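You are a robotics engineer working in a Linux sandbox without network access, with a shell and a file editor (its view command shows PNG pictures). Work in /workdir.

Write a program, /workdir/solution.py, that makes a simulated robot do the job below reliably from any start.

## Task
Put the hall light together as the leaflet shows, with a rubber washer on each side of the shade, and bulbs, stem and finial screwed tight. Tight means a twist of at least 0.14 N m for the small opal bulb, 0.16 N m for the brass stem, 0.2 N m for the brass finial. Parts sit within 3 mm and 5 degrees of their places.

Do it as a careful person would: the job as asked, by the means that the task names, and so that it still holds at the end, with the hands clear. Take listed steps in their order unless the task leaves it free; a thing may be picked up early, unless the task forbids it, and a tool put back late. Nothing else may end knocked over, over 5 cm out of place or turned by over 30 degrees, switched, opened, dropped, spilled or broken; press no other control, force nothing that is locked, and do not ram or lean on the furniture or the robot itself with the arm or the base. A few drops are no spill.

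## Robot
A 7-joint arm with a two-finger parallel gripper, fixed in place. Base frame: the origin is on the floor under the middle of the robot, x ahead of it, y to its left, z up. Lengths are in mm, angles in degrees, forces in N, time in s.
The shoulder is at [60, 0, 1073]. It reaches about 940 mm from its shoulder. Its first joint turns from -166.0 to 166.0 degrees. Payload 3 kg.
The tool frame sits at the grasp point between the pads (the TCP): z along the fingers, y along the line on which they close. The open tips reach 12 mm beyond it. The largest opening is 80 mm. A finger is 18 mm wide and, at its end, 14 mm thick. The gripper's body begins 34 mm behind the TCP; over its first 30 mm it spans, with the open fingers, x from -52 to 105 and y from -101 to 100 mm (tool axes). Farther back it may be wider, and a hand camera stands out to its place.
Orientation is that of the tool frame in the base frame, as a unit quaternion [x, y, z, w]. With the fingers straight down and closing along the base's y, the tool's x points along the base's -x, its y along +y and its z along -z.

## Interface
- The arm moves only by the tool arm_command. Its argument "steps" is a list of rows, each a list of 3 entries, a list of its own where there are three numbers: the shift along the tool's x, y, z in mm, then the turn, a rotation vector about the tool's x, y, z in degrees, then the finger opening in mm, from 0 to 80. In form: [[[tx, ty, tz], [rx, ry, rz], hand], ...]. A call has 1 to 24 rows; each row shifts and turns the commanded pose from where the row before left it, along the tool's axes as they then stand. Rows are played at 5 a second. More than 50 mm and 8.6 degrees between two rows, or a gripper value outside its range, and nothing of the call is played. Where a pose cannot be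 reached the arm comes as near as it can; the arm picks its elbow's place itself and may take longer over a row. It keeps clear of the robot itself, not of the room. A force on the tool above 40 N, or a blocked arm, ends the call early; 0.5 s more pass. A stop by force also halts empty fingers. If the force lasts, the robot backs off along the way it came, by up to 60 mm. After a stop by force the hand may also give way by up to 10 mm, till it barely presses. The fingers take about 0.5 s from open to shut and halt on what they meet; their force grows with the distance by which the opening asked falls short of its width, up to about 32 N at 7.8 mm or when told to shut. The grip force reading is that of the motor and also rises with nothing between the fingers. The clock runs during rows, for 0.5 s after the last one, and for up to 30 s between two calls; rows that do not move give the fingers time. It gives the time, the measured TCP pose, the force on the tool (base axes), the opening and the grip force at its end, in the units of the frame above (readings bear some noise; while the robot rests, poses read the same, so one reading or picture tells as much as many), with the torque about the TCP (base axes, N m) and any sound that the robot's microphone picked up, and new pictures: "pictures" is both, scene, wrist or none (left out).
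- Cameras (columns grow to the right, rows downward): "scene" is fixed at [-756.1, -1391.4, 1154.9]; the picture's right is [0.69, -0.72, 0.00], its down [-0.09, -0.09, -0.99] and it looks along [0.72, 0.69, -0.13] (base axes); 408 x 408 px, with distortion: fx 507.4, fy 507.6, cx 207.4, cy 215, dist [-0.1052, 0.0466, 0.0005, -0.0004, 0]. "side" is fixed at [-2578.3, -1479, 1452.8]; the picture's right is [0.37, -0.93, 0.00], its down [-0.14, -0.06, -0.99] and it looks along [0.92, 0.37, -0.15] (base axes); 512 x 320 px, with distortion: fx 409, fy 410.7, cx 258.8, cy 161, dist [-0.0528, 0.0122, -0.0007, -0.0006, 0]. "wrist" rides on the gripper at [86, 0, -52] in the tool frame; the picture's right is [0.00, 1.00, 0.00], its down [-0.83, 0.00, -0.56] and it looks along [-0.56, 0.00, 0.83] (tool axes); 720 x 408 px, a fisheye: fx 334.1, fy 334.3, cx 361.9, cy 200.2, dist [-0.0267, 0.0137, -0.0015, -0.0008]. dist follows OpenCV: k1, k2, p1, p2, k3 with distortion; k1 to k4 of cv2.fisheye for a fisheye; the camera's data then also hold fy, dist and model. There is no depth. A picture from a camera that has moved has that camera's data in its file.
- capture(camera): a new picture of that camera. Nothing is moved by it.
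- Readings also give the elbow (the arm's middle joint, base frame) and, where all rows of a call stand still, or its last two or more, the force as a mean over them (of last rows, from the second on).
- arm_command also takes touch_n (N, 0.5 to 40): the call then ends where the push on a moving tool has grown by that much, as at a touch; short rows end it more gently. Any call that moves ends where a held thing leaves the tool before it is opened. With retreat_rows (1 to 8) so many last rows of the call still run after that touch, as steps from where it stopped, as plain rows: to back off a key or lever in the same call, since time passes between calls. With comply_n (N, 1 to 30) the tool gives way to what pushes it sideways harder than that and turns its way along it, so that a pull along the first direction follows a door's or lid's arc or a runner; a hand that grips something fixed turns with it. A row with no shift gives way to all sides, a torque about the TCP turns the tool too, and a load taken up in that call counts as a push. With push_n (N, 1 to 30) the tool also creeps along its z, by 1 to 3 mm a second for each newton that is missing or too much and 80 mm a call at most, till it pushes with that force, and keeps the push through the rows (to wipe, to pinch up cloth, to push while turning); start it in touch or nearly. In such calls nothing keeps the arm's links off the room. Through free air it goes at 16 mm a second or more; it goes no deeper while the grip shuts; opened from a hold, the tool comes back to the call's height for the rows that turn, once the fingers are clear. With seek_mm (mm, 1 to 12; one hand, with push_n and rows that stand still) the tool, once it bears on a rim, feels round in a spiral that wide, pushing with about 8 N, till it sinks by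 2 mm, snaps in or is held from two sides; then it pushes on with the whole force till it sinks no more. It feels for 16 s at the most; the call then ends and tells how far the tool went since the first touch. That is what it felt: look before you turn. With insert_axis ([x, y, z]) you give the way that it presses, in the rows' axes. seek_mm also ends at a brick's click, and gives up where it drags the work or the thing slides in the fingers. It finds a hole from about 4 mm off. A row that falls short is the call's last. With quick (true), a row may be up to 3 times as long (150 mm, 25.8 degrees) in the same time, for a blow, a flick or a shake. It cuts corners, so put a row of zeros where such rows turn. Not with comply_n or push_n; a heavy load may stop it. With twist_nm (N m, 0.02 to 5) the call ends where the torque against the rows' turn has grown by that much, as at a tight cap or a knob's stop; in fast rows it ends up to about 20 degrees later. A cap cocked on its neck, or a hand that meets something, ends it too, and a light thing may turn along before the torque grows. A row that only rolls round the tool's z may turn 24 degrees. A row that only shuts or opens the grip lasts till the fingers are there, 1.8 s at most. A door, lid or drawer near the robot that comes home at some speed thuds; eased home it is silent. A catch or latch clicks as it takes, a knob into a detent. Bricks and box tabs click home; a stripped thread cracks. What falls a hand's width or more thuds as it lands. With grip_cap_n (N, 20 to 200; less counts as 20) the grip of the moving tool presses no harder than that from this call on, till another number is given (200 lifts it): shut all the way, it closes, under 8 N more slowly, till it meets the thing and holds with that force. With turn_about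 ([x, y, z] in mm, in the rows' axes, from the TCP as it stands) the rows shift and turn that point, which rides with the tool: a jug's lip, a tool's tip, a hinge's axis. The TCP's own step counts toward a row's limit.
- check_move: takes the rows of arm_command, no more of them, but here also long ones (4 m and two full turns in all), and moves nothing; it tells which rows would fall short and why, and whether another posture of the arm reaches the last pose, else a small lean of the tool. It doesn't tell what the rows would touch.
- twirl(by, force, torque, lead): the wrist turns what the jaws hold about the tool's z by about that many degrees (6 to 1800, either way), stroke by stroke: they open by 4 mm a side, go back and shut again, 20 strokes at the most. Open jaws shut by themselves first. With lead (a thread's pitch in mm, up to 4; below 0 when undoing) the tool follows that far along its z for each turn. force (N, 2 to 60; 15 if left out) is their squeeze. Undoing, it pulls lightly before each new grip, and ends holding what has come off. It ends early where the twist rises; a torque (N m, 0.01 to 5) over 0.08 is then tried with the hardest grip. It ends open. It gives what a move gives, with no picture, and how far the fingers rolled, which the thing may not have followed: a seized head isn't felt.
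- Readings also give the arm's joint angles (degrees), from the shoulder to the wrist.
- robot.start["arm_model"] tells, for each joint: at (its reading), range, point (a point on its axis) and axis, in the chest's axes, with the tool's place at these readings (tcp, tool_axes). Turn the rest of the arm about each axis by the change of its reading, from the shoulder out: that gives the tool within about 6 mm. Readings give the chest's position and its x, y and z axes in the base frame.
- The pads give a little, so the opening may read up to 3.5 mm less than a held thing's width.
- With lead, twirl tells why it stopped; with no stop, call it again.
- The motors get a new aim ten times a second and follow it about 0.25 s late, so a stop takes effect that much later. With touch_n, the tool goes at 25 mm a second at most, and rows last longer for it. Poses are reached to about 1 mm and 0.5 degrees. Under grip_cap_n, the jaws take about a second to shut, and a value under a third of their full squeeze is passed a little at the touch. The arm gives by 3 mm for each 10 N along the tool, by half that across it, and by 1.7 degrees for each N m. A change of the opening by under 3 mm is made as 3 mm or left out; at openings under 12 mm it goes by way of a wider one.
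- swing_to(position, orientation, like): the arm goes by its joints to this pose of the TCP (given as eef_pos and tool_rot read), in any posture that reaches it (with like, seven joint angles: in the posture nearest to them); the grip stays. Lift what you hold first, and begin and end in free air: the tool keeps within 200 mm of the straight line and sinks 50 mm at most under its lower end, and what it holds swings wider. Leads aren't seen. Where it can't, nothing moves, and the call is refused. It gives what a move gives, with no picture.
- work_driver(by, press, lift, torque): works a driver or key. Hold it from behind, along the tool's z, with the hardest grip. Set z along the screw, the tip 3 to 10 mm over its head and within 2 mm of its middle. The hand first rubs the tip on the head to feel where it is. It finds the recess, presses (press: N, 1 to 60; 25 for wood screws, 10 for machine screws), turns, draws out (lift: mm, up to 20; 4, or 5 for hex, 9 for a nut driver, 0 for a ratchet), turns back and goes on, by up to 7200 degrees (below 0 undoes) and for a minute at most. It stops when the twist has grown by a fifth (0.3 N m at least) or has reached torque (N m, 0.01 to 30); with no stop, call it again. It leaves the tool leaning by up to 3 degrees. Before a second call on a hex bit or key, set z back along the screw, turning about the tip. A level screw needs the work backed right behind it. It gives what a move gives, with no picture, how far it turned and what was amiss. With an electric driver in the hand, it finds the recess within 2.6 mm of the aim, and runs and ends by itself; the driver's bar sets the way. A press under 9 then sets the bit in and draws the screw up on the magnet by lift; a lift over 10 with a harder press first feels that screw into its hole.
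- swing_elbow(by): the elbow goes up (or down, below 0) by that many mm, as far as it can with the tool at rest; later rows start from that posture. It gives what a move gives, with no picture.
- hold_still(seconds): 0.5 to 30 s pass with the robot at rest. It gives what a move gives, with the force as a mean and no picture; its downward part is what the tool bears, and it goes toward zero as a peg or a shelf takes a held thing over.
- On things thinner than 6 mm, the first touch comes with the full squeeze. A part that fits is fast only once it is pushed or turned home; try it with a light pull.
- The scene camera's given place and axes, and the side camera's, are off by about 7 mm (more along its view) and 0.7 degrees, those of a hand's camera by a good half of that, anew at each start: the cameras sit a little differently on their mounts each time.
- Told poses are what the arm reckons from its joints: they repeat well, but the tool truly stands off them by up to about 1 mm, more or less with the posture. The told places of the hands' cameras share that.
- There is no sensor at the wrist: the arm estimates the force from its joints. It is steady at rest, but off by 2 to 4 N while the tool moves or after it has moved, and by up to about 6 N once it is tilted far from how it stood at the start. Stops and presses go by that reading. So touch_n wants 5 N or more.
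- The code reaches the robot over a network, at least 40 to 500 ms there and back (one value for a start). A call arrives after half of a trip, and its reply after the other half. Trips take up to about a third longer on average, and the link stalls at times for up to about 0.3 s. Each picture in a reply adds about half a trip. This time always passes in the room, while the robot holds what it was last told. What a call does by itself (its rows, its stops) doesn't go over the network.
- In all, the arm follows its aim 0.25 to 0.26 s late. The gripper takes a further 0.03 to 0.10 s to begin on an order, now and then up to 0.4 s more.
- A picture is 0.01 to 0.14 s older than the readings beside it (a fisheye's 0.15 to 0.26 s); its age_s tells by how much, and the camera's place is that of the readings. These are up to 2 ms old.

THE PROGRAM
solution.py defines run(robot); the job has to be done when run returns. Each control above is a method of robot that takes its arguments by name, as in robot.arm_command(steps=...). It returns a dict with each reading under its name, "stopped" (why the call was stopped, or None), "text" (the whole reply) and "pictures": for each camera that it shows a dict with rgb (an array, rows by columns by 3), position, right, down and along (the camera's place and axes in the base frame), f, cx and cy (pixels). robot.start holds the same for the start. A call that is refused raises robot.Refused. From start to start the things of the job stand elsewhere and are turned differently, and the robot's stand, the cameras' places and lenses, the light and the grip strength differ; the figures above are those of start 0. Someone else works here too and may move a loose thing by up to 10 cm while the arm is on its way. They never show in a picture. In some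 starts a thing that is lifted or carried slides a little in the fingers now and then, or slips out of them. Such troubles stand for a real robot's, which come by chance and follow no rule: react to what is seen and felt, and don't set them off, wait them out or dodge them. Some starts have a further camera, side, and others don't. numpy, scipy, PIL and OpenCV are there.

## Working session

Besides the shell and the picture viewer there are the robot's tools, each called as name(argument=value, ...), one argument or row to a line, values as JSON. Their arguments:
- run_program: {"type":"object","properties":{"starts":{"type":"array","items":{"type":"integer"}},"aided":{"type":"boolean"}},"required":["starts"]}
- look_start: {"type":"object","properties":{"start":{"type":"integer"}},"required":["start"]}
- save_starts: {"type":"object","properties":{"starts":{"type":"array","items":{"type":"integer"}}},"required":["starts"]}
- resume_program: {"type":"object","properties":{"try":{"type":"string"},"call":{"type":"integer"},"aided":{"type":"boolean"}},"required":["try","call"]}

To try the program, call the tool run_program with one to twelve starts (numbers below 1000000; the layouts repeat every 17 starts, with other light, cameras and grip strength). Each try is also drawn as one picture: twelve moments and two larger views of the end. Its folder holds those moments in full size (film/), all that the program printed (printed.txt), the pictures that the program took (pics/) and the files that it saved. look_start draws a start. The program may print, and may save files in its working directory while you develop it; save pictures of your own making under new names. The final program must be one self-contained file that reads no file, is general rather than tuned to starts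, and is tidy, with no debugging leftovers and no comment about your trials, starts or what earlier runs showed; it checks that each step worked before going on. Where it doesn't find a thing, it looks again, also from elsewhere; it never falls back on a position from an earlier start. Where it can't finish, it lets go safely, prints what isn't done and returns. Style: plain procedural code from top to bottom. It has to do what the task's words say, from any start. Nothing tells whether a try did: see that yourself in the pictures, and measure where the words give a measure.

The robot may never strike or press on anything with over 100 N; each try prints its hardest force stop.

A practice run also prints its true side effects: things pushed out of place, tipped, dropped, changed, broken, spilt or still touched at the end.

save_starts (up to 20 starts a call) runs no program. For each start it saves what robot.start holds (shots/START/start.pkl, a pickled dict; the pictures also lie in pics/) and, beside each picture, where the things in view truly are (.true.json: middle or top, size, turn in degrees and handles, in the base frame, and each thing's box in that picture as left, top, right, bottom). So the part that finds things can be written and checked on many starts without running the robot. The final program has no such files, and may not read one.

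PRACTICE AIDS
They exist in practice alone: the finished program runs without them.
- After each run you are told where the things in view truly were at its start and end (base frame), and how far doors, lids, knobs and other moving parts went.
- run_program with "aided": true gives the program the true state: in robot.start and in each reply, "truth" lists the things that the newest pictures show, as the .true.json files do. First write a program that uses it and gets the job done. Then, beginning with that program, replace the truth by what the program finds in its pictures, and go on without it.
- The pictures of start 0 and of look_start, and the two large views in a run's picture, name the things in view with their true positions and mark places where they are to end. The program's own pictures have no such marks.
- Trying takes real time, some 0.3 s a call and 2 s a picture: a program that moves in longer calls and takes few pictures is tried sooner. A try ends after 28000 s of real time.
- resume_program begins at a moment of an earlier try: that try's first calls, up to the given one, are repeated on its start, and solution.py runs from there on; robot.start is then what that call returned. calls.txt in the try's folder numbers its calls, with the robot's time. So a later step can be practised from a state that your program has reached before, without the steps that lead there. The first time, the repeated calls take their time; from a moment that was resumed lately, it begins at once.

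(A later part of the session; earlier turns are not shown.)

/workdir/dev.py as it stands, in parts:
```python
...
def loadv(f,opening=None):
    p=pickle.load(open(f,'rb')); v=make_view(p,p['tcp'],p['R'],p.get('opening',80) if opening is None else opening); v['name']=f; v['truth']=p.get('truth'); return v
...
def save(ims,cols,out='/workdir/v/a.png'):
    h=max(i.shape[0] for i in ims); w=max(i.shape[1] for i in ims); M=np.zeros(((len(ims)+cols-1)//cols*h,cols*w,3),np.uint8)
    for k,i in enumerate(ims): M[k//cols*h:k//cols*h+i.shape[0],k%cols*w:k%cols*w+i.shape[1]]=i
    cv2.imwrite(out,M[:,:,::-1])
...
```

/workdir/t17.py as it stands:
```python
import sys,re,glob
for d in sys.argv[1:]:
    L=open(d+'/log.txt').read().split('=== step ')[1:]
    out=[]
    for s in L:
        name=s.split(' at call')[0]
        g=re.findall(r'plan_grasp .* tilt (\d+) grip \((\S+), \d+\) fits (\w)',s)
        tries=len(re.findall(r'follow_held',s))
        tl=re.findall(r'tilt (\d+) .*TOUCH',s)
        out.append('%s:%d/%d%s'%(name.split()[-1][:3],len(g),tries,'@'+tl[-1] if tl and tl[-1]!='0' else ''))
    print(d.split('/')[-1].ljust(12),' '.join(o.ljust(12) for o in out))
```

run_program(
  starts=[102,103,104,105,106,107,108,109,110,111,112,113],
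  aided=true,
)

```text
start 102: the program ran to its end; ended at 944 s after 242 calls; force stops 0; side effects: none; picture: runs/026_start102/film.png
truly, at the start (base frame, mm): rubber shade washer middle [686.0, -35.0, 762.0], turned -135.0 degrees; stepped glass shade middle [331.0, -424.0, 811.0], turned -15.0 degrees; rubber shade washer middle [735.0, 14.0, 762.0], turned -135.0 degrees; brass trim disc middle [817.0, -46.0, 765.0], turned -135.0 degrees; small opal bulb middle [522.0, 9.0, 772.0], turned 58.0 degrees; small opal bulb middle [715.0, 139.0, 771.0], turned 104.0 degrees; brass stem middle [755.0, -138.0, 764.0], turned -71.0 degrees; brass finial middle [622.0, 74.0, 768.0], turned 98.0 degrees; hall light pan middle [573.0, -191.0, 769.0], turned -135.0 degrees; hall light board middle [552.0, -170.0, 763.0], turned -135.0 degrees
truly, at the end (base frame, mm): rubber shade washer middle [572.0, -190.0, 872.0], turned -103.0 degrees; stepped glass shade middle [571.0, -190.0, 819.0], turned -13.0 degrees; rubber shade washer middle [571.0, -190.0, 880.0], turned -13.0 degrees; brass trim disc middle [570.0, -189.0, 887.0], turned -64.0 degrees; small opal bulb middle [603.0, -158.0, 804.0], turned 51.0 degrees; small opal bulb middle [539.0, -222.0, 804.0], turned -155.0 degrees; brass stem middle [571.0, -190.0, 833.0], turned -118.0 degrees; brass finial middle [571.0, -190.0, 909.0], turned -73.0 degrees; hall light pan middle [571.0, -190.0, 769.0], turned -135.0 degrees; hall light board middle [552.0, -170.0, 763.0], turned -135.0 degrees; hall light leaflet middle [783.0, -367.0, 873.0], turned -136.0 degrees
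#241 finial: done

start 103: the program ran to its end; ended at 818 s after 208 calls; force stops 0; side effects: none; picture: runs/026_start103/film.png
truly, at the start (base frame, mm): rubber shade washer middle [560.0, 410.0, 762.0], turned -90.0 degrees; stepped glass shade middle [511.0, -47.0, 811.0], turned 150.0 degrees; rubber shade washer middle [560.0, 480.0, 762.0], turned -90.0 degrees; brass trim disc middle [660.0, 495.0, 765.0], turned -90.0 degrees; small opal bulb middle [404.0, 322.0, 771.0], turned -175.0 degrees; small opal bulb middle [510.0, 622.0, 772.0], turned -58.0 degrees; brass stem middle [400.0, 385.0, 758.0], turned 162.0 degrees; brass finial middle [662.0, 596.0, 768.0], turned -161.0 degrees; hall light pan middle [590.0, 220.0, 769.0], turned -90.0 degrees; hall light board middle [560.0, 220.0, 763.0], turned -90.0 degrees
truly, at the end (base frame, mm): stepped glass shade middle [591.0, 220.0, 819.0], turned 150.0 degrees; brass trim disc middle [591.0, 220.0, 887.0], turned -61.0 degrees; small opal bulb middle [591.0, 265.0, 804.0], turned -90.0 degrees; small opal bulb middle [590.0, 175.0, 804.0], turned -42.0 degrees; brass finial middle [590.0, 220.0, 909.0], turned -149.0 degrees; hall light pan middle [590.0, 220.0, 769.0], turned -90.0 degrees; hall light board middle [560.0, 220.0, 763.0], turned -90.0 degrees; hall light leaflet middle [881.0, 141.0, 873.0], turned -90.0 degrees
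#207 finial: done

start 104: the program ran to its end; ended at 888 s after 223 calls; force stops 0; side effects: none; picture: runs/026_start104/film.png
truly, at the start (base frame, mm): rubber shade washer middle [660.0, 460.0, 762.0], turned -90.0 degrees; stepped glass shade middle [665.0, -48.0, 811.0], turned -147.0 degrees; rubber shade washer middle [660.0, 530.0, 762.0], turned -90.0 degrees; brass trim disc middle [760.0, 545.0, 765.0], turned -90.0 degrees; small opal bulb middle [510.0, 438.0, 772.0], turned -69.0 degrees; small opal bulb middle [635.0, 676.0, 772.0], turned -14.0 degrees; brass stem middle [590.0, 457.0, 764.0], turned -14.0 degrees; brass finial middle [566.0, 602.0, 768.0], turned 104.0 degrees
truly, at the end (base frame, mm): stepped glass shade middle [689.0, 270.0, 819.0], turned -149.0 degrees; brass trim disc middle [689.0, 269.0, 887.0], turned 167.0 degrees; small opal bulb middle [689.0, 315.0, 804.0], turned -78.0 degrees; small opal bulb middle [689.0, 225.0, 804.0], turned -45.0 degrees; brass stem middle [689.0, 270.0, 833.0], turned -56.0 degrees; brass finial middle [689.0, 270.0, 909.0], turned 45.0 degrees; hall light pan middle [689.0, 270.0, 769.0], turned -90.0 degrees; hall light board middle [660.0, 270.0, 763.0], turned -90.0 degrees; hall light leaflet middle [999.0, 267.0, 873.0], turned -93.0 degrees
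truly, parts that move: white move-in carton left bottom flap turns from 90 (shut) to 0 (open) degrees: 0 at the start, 0 to 0 on the way, 0 at the end; white move-in carton left wall turns from 90 (shut) to 0 (open) degrees: 2 at the start, 2 to 2 on the way, 2 at the end; white move-in carton left top flap turns from 90 (shut) to 0 (open) degrees: 0 at the start, 0 to 0 on the way, 0 at the end
#222 finial: done

start 105: the program ran to its end; ended at 890 s after 226 calls; force stops 0; side effects: none; picture: runs/026_start105/film.png
truly, at the start (base frame, mm): rubber shade washer middle [560.0, 410.0, 762.0], turned -90.0 degrees; stepped glass shade middle [521.0, -87.0, 811.0], turned -155.0 degrees; rubber shade washer middle [560.0, 480.0, 762.0], turned -90.0 degrees; brass trim disc middle [660.0, 495.0, 765.0], turned -90.0 degrees; small opal bulb middle [383.0, 406.0, 769.0], turned -150.0 degrees; small opal bulb middle [513.0, 582.0, 772.0], turned 43.0 degrees; brass stem middle [644.0, 372.0, 764.0], turned -88.0 degrees; brass finial middle [536.0, 675.0, 751.0], turned -170.0 degrees; hall light pan middle [590.0, 220.0, 769.0], turned -90.0 degrees; hall light board middle [560.0, 220.0, 763.0], turned -90.0 degrees
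truly, at the end (base frame, mm): stepped glass shade middle [589.0, 220.0, 819.0], turned -157.0 degrees; brass trim disc middle [588.0, 220.0, 887.0], turned 140.0 degrees; small opal bulb middle [589.0, 175.0, 804.0], turned 12.0 degrees; small opal bulb middle [589.0, 265.0, 804.0], turned -66.0 degrees; brass stem middle [589.0, 220.0, 833.0], turned 15.0 degrees; brass finial middle [589.0, 220.0, 909.0], turned 179.0 degrees; hall light pan middle [589.0, 220.0, 769.0], turned -90.0 degrees; hall light board middle [560.0, 220.0, 763.0], turned -90.0 degrees; hall light leaflet middle [858.0, 195.0, 873.0], turned -91.0 degrees
#225 finial: done

start 106: the program ran to its end; ended at 1006 s after 266 calls; force stops 1, the hardest at 40 N; side effects: none; picture: runs/026_start106/film.png
truly, at the start (base frame, mm): rubber shade washer middle [510.0, 410.0, 762.0], turned -90.0 degrees; stepped glass shade middle [518.0, -67.0, 811.0], turned -56.0 degrees; rubber shade washer middle [510.0, 480.0, 762.0], turned -90.0 degrees; brass trim disc middle [610.0, 495.0, 765.0], turned -90.0 degrees; small opal bulb middle [370.0, 340.0, 772.0], turned 113.0 degrees; small opal bulb middle [478.0, 578.0, 772.0], turned 87.0 degrees; brass stem middle [441.0, 384.0, 764.0], turned 165.0 degrees; brass finial middle [564.0, 551.0, 768.0], turned -109.0 degrees
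truly, at the end (base frame, mm): stepped glass shade middle [541.0, 221.0, 819.0], turned -59.0 degrees; brass trim disc middle [540.0, 220.0, 887.0], turned -28.0 degrees; small opal bulb middle [540.0, 265.0, 804.0], turned 55.0 degrees; brass finial middle [539.0, 220.0, 909.0], turned -121.0 degrees; hall light pan middle [539.0, 220.0, 769.0], turned -90.0 degrees; hall light board middle [510.0, 220.0, 763.0], turned -90.0 degrees; hall light leaflet middle [828.0, 205.0, 873.0], turned -86.0 degrees
#265 finial: done

start 107: the program ran to its end; ended at 1018 s after 298 calls; force stops 0; side effects: none; picture: runs/026_start107/film.png
truly, at the start (base frame, mm): rubber shade washer middle [510.0, 460.0, 762.0], turned -90.0 degrees; stepped glass shade middle [559.0, 19.0, 811.0], turned -112.0 degrees; rubber shade washer middle [510.0, 530.0, 762.0], turned -90.0 degrees; brass trim disc middle [610.0, 545.0, 765.0], turned -90.0 degrees; small opal bulb middle [343.0, 397.0, 770.0], turned -176.0 degrees; small opal bulb middle [550.0, 733.0, 759.0], turned -162.0 degrees; brass stem middle [353.0, 322.0, 761.0], turned -174.0 degrees; brass finial middle [503.0, 588.0, 768.0], turned -109.0 degrees; hall light pan middle [540.0, 270.0, 769.0], turned -90.0 degrees; hall light board middle [510.0, 270.0, 763.0], turned -90.0 degrees
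truly, at the end (base frame, mm): stepped glass shade middle [541.0, 270.0, 819.0], turned -113.0 degrees; brass trim disc middle [540.0, 270.0, 887.0], turned 133.0 degrees; small opal bulb middle [541.0, 226.0, 804.0], turned -26.0 degrees; small opal bulb middle [541.0, 316.0, 804.0], turned -81.0 degrees; brass stem middle [541.0, 271.0, 833.0], turned -45.0 degrees; brass finial middle [541.0, 271.0, 909.0], turned -118.0 degrees; hall light pan middle [541.0, 271.0, 769.0], turned -90.0 degrees; hall light board middle [510.0, 270.0, 763.0], turned -90.0 degrees; hall light leaflet middle [830.0, 210.0, 873.0], turned -80.0 degrees
truly, parts that move: white move-in carton left bottom flap turns from 90 (shut) to 0 (open) degrees: 0 at the start, 0 to 0 on the way, 0 at the end; white move-in carton front bottom flap turns from 90 (shut) to 0 (open) degrees: 0 at the start, 0 to 0 on the way, 0 at the end; white move-in carton left wall turns from 90 (shut) to 0 (open) degrees: 2 at the start, 2 to 2 on the way, 2 at the end; white move-in carton left top flap turns from 90 (shut) to 0 (open) degrees: 0 at the start, 0 to 0 on the way, 0 at the end; white move-in carton front top flap turns from 90 (shut) to 0 (open) degrees: 0 at the start, 0 to 0 on the way, 0 at the end
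#297 finial: done

start 108: the program ran to its end; ended at 899 s after 263 calls; force stops 0; side effects: none; picture: runs/026_start108/film.png
truly, at the start (base frame, mm): rubber shade washer middle [610.0, 410.0, 762.0], turned -90.0 degrees; stepped glass shade middle [621.0, -73.0, 811.0], turned 143.0 degrees; rubber shade washer middle [610.0, 480.0, 762.0], turned -90.0 degrees; brass trim disc middle [710.0, 495.0, 765.0], turned -90.0 degrees; small opal bulb middle [459.0, 257.0, 771.0], turned 166.0 degrees; small opal bulb middle [675.0, 623.0, 772.0], turned -103.0 degrees; brass stem middle [542.0, 424.0, 764.0], turned 66.0 degrees; brass finial middle [616.0, 526.0, 768.0], turned -170.0 degrees; hall light board middle [610.0, 220.0, 763.0], turned -90.0 degrees; hall light pan middle [640.0, 220.0, 769.0], turned -90.0 degrees
truly, at the end (base frame, mm): stepped glass shade middle [639.0, 221.0, 819.0], turned 144.0 degrees; brass trim disc middle [640.0, 221.0, 887.0], turned -101.0 degrees; small opal bulb middle [639.0, 266.0, 804.0], turned -83.0 degrees; small opal bulb middle [640.0, 176.0, 804.0], turned -78.0 degrees; brass finial middle [640.0, 221.0, 909.0], turned 134.0 degrees; hall light pan middle [640.0, 221.0, 769.0], turned -90.0 degrees; hall light board middle [610.0, 220.0, 763.0], turned -90.0 degrees; hall light leaflet middle [898.0, 153.0, 873.0], turned -90.0 degrees
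#262 finial: done

start 109: the program ran to its end; ended at 964 s after 244 calls; force stops 0; side effects: none; picture: runs/026_start109/film.png
truly, at the start (base frame, mm): rubber shade washer middle [248.0, 544.0, 765.0], turned -44.0 degrees; stepped glass shade middle [614.0, 156.0, 811.0], turned -135.0 degrees; rubber shade washer middle [198.0, 594.0, 762.0], turned -45.0 degrees; brass trim disc middle [258.0, 675.0, 765.0], turned -45.0 degrees; small opal bulb middle [128.0, 436.0, 772.0], turned 172.0 degrees; small opal bulb middle [161.0, 656.0, 772.0], turned 91.0 degrees; brass stem middle [308.0, 556.0, 767.0], turned -63.0 degrees; brass finial middle [99.0, 627.0, 768.0], turned 122.0 degrees; hall light board middle [382.0, 410.0, 763.0], turned -45.0 degrees; hall light pan middle [403.0, 431.0, 769.0], turned -45.0 degrees
truly, at the end (base frame, mm): stepped glass shade middle [402.0, 432.0, 819.0], turned -133.0 degrees; brass trim disc middle [403.0, 431.0, 887.0], turned -54.0 degrees; small opal bulb middle [434.0, 399.0, 804.0], turned -23.0 degrees; small opal bulb middle [371.0, 463.0, 804.0], turned -12.0 degrees; brass finial middle [403.0, 431.0, 909.0], turned 95.0 degrees; hall light pan middle [403.0, 431.0, 769.0], turned -45.0 degrees; hall light board middle [382.0, 410.0, 763.0], turned -45.0 degrees; hall light leaflet middle [621.0, 650.0, 873.0], turned -47.0 degrees
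#243 finial: done

start 110: the program ran to its end; ended at 872 s after 208 calls; force stops 0; side effects: none; picture: runs/026_start110/film.png
truly, at the start (base frame, mm): rubber shade washer middle [510.0, 560.0, 762.0], turned -90.0 degrees; stepped glass shade middle [519.0, 52.0, 811.0], turned -81.0 degrees; rubber shade washer middle [510.0, 630.0, 762.0], turned -90.0 degrees; brass trim disc middle [610.0, 645.0, 765.0], turned -90.0 degrees; small opal bulb middle [410.0, 560.0, 792.0], turned -90.0 degrees; small opal bulb middle [406.0, 707.0, 773.0], turned 46.0 degrees; brass stem middle [575.0, 572.0, 764.0], turned 108.0 degrees; brass finial middle [467.0, 709.0, 768.0], turned -26.0 degrees; hall light pan middle [540.0, 370.0, 769.0], turned -90.0 degrees; hall light board middle [510.0, 370.0, 763.0], turned -90.0 degrees
truly, at the end (base frame, mm): rubber shade washer middle [540.0, 370.0, 872.0], turned -41.0 degrees; stepped glass shade middle [541.0, 370.0, 819.0], turned -80.0 degrees; rubber shade washer middle [539.0, 370.0, 880.0], turned -41.0 degrees; brass trim disc middle [539.0, 370.0, 887.0], turned -120.0 degrees; small opal bulb middle [539.0, 325.0, 804.0], turned -89.0 degrees; small opal bulb middle [539.0, 415.0, 804.0], turned 90.0 degrees; brass stem middle [539.0, 370.0, 833.0], turned 90.0 degrees; brass finial middle [539.0, 370.0, 909.0], turned -76.0 degrees; hall light pan middle [539.0, 370.0, 769.0], turned -90.0 degrees; hall light board middle [510.0, 370.0, 763.0], turned -90.0 degrees; hall light leaflet middle [824.0, 402.0, 873.0], turned -83.0 degrees
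truly, parts that move: white move-in carton left wall turns from 90 (shut) to 0 (open) degrees: 2 at the start, 2 to 2 on the way, 2 at the end; white move-in carton front top flap turns from 90 (shut) to 0 (open) degrees: 0 at the start, 0 to 0 on the way, 0 at the end; white move-in carton left top flap turns from 90 (shut) to 0 (open) degrees: 0 at the start, 0 to 0 on the way, 0 at the end
#207 finial: done

start 111: the program ran to its end; ended at 871 s after 213 calls; force stops 0; side effects: none; picture: runs/026_start111/film.png
truly, at the start (base frame, mm): rubber shade washer middle [610.0, 510.0, 762.0], turned -90.0 degrees; stepped glass shade middle [623.0, -35.0, 811.0], turned -78.0 degrees; rubber shade washer middle [610.0, 580.0, 762.0], turned -90.0 degrees; brass trim disc middle [710.0, 595.0, 765.0], turned -90.0 degrees; small opal bulb middle [469.0, 423.0, 772.0], turned -24.0 degrees; small opal bulb middle [474.0, 671.0, 772.0], turned 140.0 degrees; brass stem middle [555.0, 515.0, 764.0], turned -179.0 degrees; brass finial middle [549.0, 589.0, 768.0], turned -151.0 degrees; hall light board middle [610.0, 320.0, 763.0], turned -90.0 degrees; hall light pan middle [640.0, 320.0, 769.0], turned -90.0 degrees
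truly, at the end (base frame, mm): stepped glass shade middle [641.0, 319.0, 819.0], turned -82.0 degrees; brass trim disc middle [641.0, 320.0, 887.0], turned 45.0 degrees; small opal bulb middle [641.0, 274.0, 804.0], turned -80.0 degrees; small opal bulb middle [641.0, 364.0, 804.0], turned 124.0 degrees; brass stem middle [641.0, 319.0, 833.0], turned -126.0 degrees; brass finial middle [641.0, 319.0, 909.0], turned -159.0 degrees; hall light pan middle [641.0, 319.0, 769.0], turned -90.0 degrees; hall light board middle [610.0, 320.0, 763.0], turned -90.0 degrees; hall light leaflet middle [947.0, 330.0, 873.0], turned -96.0 degrees
truly, parts that move: white move-in carton left bottom flap turns from 90 (shut) to 0 (open) degrees: 0 at the start, 0 to 0 on the way, 0 at the end; white move-in carton left wall turns from 90 (shut) to 0 (open) degrees: 2 at the start, 2 to 2 on the way, 2 at the end; white move-in carton left top flap turns from 90 (shut) to 0 (open) degrees: 0 at the start, 0 to 0 on the way, 0 at the end
#212 finial: done

start 112: the program ran to its end; ended at 34 s after 19 calls; force stops 0; side effects: none; picture: runs/026_start112/film.png
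truly, at the start (base frame, mm): rubber shade washer middle [510.0, 510.0, 762.0], turned -90.0 degrees; stepped glass shade middle [570.0, 40.0, 811.0], turned -109.0 degrees; rubber shade washer middle [510.0, 580.0, 762.0], turned -90.0 degrees; brass trim disc middle [610.0, 595.0, 765.0], turned -90.0 degrees; small opal bulb middle [382.0, 457.0, 773.0], turned 50.0 degrees; small opal bulb middle [412.0, 646.0, 772.0], turned -89.0 degrees; brass stem middle [371.0, 355.0, 763.0], turned -166.0 degrees; brass finial middle [593.0, 651.0, 768.0], turned -151.0 degrees; hall light pan middle [540.0, 320.0, 769.0], turned -90.0 degrees; hall light board middle [510.0, 320.0, 763.0], turned -90.0 degrees
truly, at the end (base frame, mm): rubber shade washer middle [510.0, 510.0, 762.0], turned -90.0 degrees; stepped glass shade middle [570.0, 40.0, 811.0], turned -109.0 degrees; rubber shade washer middle [510.0, 580.0, 762.0], turned -90.0 degrees; brass trim disc middle [610.0, 595.0, 765.0], turned -90.0 degrees; small opal bulb middle [382.0, 457.0, 773.0], turned 50.0 degrees; small opal bulb middle [412.0, 646.0, 772.0], turned -89.0 degrees; brass stem middle [371.0, 355.0, 763.0], turned -166.0 degrees; brass finial middle [593.0, 651.0, 768.0], turned -151.0 degrees; hall light pan middle [540.0, 320.0, 769.0], turned -90.0 degrees; hall light board middle [510.0, 320.0, 763.0], turned -90.0 degrees; hall light leaflet middle [844.0, 358.0, 873.0], turned -97.0 degrees
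#16 Stopped: the pan's sockets can't be made out. Not done: left bulb, right bulb, stem, lower washer, shade, upper washer, trim disc, finial.

start 113: the program ran to its end; ended at 956 s after 242 calls; force stops 0; side effects: none; picture: runs/026_start113/film.png
truly, at the start (base frame, mm): rubber shade washer middle [610.0, 510.0, 762.0], turned -90.0 degrees; stepped glass shade middle [676.0, 54.0, 811.0], turned -172.0 degrees; rubber shade washer middle [610.0, 580.0, 762.0], turned -90.0 degrees; brass trim disc middle [710.0, 595.0, 765.0], turned -90.0 degrees; small opal bulb middle [459.0, 465.0, 773.0], turned -98.0 degrees; small opal bulb middle [510.0, 595.0, 792.0], turned -90.0 degrees; brass stem middle [694.0, 478.0, 764.0], turned -66.0 degrees; brass finial middle [515.0, 664.0, 768.0], turned 124.0 degrees
truly, at the end (base frame, mm): rubber shade washer middle [640.0, 319.0, 872.0], turned -37.0 degrees; stepped glass shade middle [639.0, 318.0, 819.0], turned -169.0 degrees; rubber shade washer middle [639.0, 319.0, 880.0], turned -87.0 degrees; brass trim disc middle [639.0, 319.0, 887.0], turned 113.0 degrees; small opal bulb middle [639.0, 364.0, 804.0], turned -48.0 degrees; small opal bulb middle [639.0, 274.0, 804.0], turned -87.0 degrees; brass stem middle [639.0, 319.0, 833.0], turned -39.0 degrees; brass finial middle [639.0, 319.0, 909.0], turned 91.0 degrees; hall light pan middle [639.0, 319.0, 769.0], turned -90.0 degrees; hall light board middle [610.0, 320.0, 763.0], turned -90.0 degrees; hall light leaflet middle [916.0, 285.0, 873.0], turned -89.0 degrees
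truly, parts that move: white move-in carton left wall turns from 90 (shut) to 0 (open) degrees: 2 at the start, 2 to 2 on the way, 2 at the end; white move-in carton front top flap turns from 90 (shut) to 0 (open) degrees: 0 at the start, 0 to 0 on the way, 0 at the end; white move-in carton left top flap turns from 90 (shut) to 0 (open) degrees: 0 at the start, 0 to 0 on the way, 0 at the end
#241 finial: done
```

```bash
cd /workdir; cut -c1-200 runs/026_start112/log.txt; python3 t17.py runs/026_*; grep -m1 "stops so far" runs/026_start106/log.txt | cut -c1-330; for d in runs/02[346]_*; do grep fit_pan $d/log.txt | head -2 | awk '{printf "%s ", $NF}'; echo -n "| "; done; python3 - <<'E'
from dev import *
vs=[loadv(f) for f in sorted(glob.glob('runs/026_start112/p0*.pkl'))]
save([v['rgb'].clip(0,255).astype(np.uint8)[::1,::1] for v in vs[:4]],2)
E
```

```text
#1 2s arm_c 7 h 80.0 [452.0, 257.0, 982.5] tilt 0 F [1.2, 0.6, 1.5] op 80.0 J [30, -6, 3, 140, 1, 46, -1] 
#2 picture washer [510, 510, 762] y-90 t0; shade [570, 40, 811] y-109 t0; washer [510, 580, 762] y-90 t0; disc [610, 595, 765] y-90 t0; bulb [382, 457, 773] y50 t77; bulb [412, 646, 772] y-89 t77; ste
#3 6s arm_c 12 h 80.0 [579.5, 205.9, 982.5] tilt 0 F [1.4, -0.4, 0.8] op 80.0 J [24, 8, -2, 123, 0, 50, -82] 
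#4 picture 
    fit_pan [548.8 323.4 741. ] yaw -0.5 q 0.57
#5 10s arm_c 8 h 80.0 [524.3, 360.5, 901.1] tilt 35 F [1.5, -0.9, 1.2] op 80.0 J [45, 25, 1, 112, -41, 60, -51] 
#6 picture 
#7 14s arm_c 14 h 80.0 [595.7, 343.7, 891.4] tilt 0 F [0.7, -0.1, -0.9] op 80.0 J [13, 30, 21, 107, -15, 46, -161] 
#8 picture 
#9 18s arm_c 11 h 80.0 [576.7, 303.3, 866.2] tilt 0 F [2.1, -0.6, 0.0] op 80.0 J [21, 26, 10, 116, -7, 39, -109] 
#10 picture 
#11 22s arm_c 13 h 80.0 [533.5, 293.5, 865.9] tilt 0 F [1.3, 0.5, 0.4] op 80.0 J [34, 20, -2, 126, 1, 34, -33] 
#12 picture 
#13 26s arm_c 14 h 80.0 [517.2, 335.8, 866.1] tilt 0 F [-0.3, -0.8, 0.7] op 80.0 J [52, 22, -16, 124, 10, 36, 51] 
#14 picture 
#15 29s arm_c 7 h 80.0 [579.2, 320.1, 900.4] tilt 30 F [0.4, 1.5, -1.3] op 80.0 J [34, 37, -8, 88, 21, 82, 24] 
#16 picture 
    fit_pan [543.6 322.9 748.7] yaw -0.0 q 0.36
>>> Stopped: the pan's sockets can't be made out. Not done: left bulb, right bulb, stem, lower washer, shade, upper washer, trim disc, finial.
#17 31s arm_c 2 h 80.0 [579.1, 320.1, 900.4] tilt 30 F [0.4, 1.6, -1.1] op 80.0 J [34, 37, -8, 88, 21, 82, 24] 
#18 33s arm_c 3 h 80.0 [578.9, 319.9, 946.2] tilt 30 F [1.1, -0.6, 0.2] op 80.0 J [33, 34, -8, 87, 20, 86, 26] 
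#19 34s arm_c 2 h 80.0 [579.4, 320.0, 1006.2] tilt 30 F [1.0, -0.1, 0.1] op 80.0 J [33, 31, -8, 83, 19, 93, 28] 
END real 33
026_start102 bul:1/1      bul:1/1      ste:1/2      was:1/1      sha:1/1      was:1/1      dis:1/1      fin:1/4     
026_start103 bul:1/1      bul:1/1      ste:1/2      was:1/1      sha:1/1      was:1/1      dis:1/1      fin:1/1     
026_start104 bul:1/1      bul:2/1      ste:1/2      was:1/1      sha:1/1      was:1/1      dis:1/1      fin:1/1     
026_start105 bul:1/1      bul:1/1      ste:1/2      was:1/3      sha:1/1      was:1/1      dis:1/1      fin:2/1     
026_start106 bul:1/1      bul:1/2      ste:1/2      was:1/7      sha:1/1      was:1/4      dis:1/1      fin:1/3     
026_start107 bul:2/1      bul:1/1      ste:1/21     was:1/1      sha:1/1      was:1/1      dis:1/1      fin:1/1     
026_start108 bul:1/1      bul:2/3      ste:1/2      was:1/3      sha:1/1      was:1/2      dis:1/1      fin:1/6     
026_start109 bul:1/1      bul:1/1      ste:1/2      was:1/4      sha:1/1      was:1/2      dis:1/1      fin:1/1     
026_start110 bul:1/1      bul:1/1      ste:1/2      was:1/1      sha:1/1      was:1/1      dis:1/1      fin:1/1     
026_start111 bul:1/1      bul:1/1      ste:1/2      was:1/1      sha:1/1      was:1/1      dis:1/1      fin:1/1     
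026_start112 
026_start113 bul:1/1      bul:1/1      ste:1/11     was:1/1      sha:1/1      was:1/1      dis:1/1      fin:1/1     
#78 330s twirl 405.0 15 0.28 3.6 h  [539.6, 176.2, 821.2] tilt 0 F [-2.0, 0.3, 1.8] op 46.0 J [42, 22, -20, 135, 17, 26, 78] ['stops so far: 1, the hardest at 40 N', 'stopped: the force on the tool passed its limit at 40 N (the readings are from after the stop); the commanded ', 'fingers rolled: 0.0', 'strokes: 0']
0.62 0.97 | 0.86 0.98 | 0.56 0.98 | 0.93 0.98 | 0.76 0.98 | 0.57 0.97 | 0.96 0.98 | 0.76 0.98 | 0.96 0.98 | 0.59 0.97 | 0.49 0.98 | 0.54 0.98 | 0.56 0.97 | 0.55 0.96 | 0.89 0.97 | 0.66 0.97 | 0.56 0.98 | 0.65 0.97 | 0.54 0.98 | 0.76 0.98 | 0.58 0.99 | 0.83 0.98 | 0.58 0.98 | 0.76 0.98 | 0.51 0.97 | 0.95 0.97 | 0.61 0.97 | 0.67 0.98 | 0.57 0.36 | 0.55 0.98 | 
```

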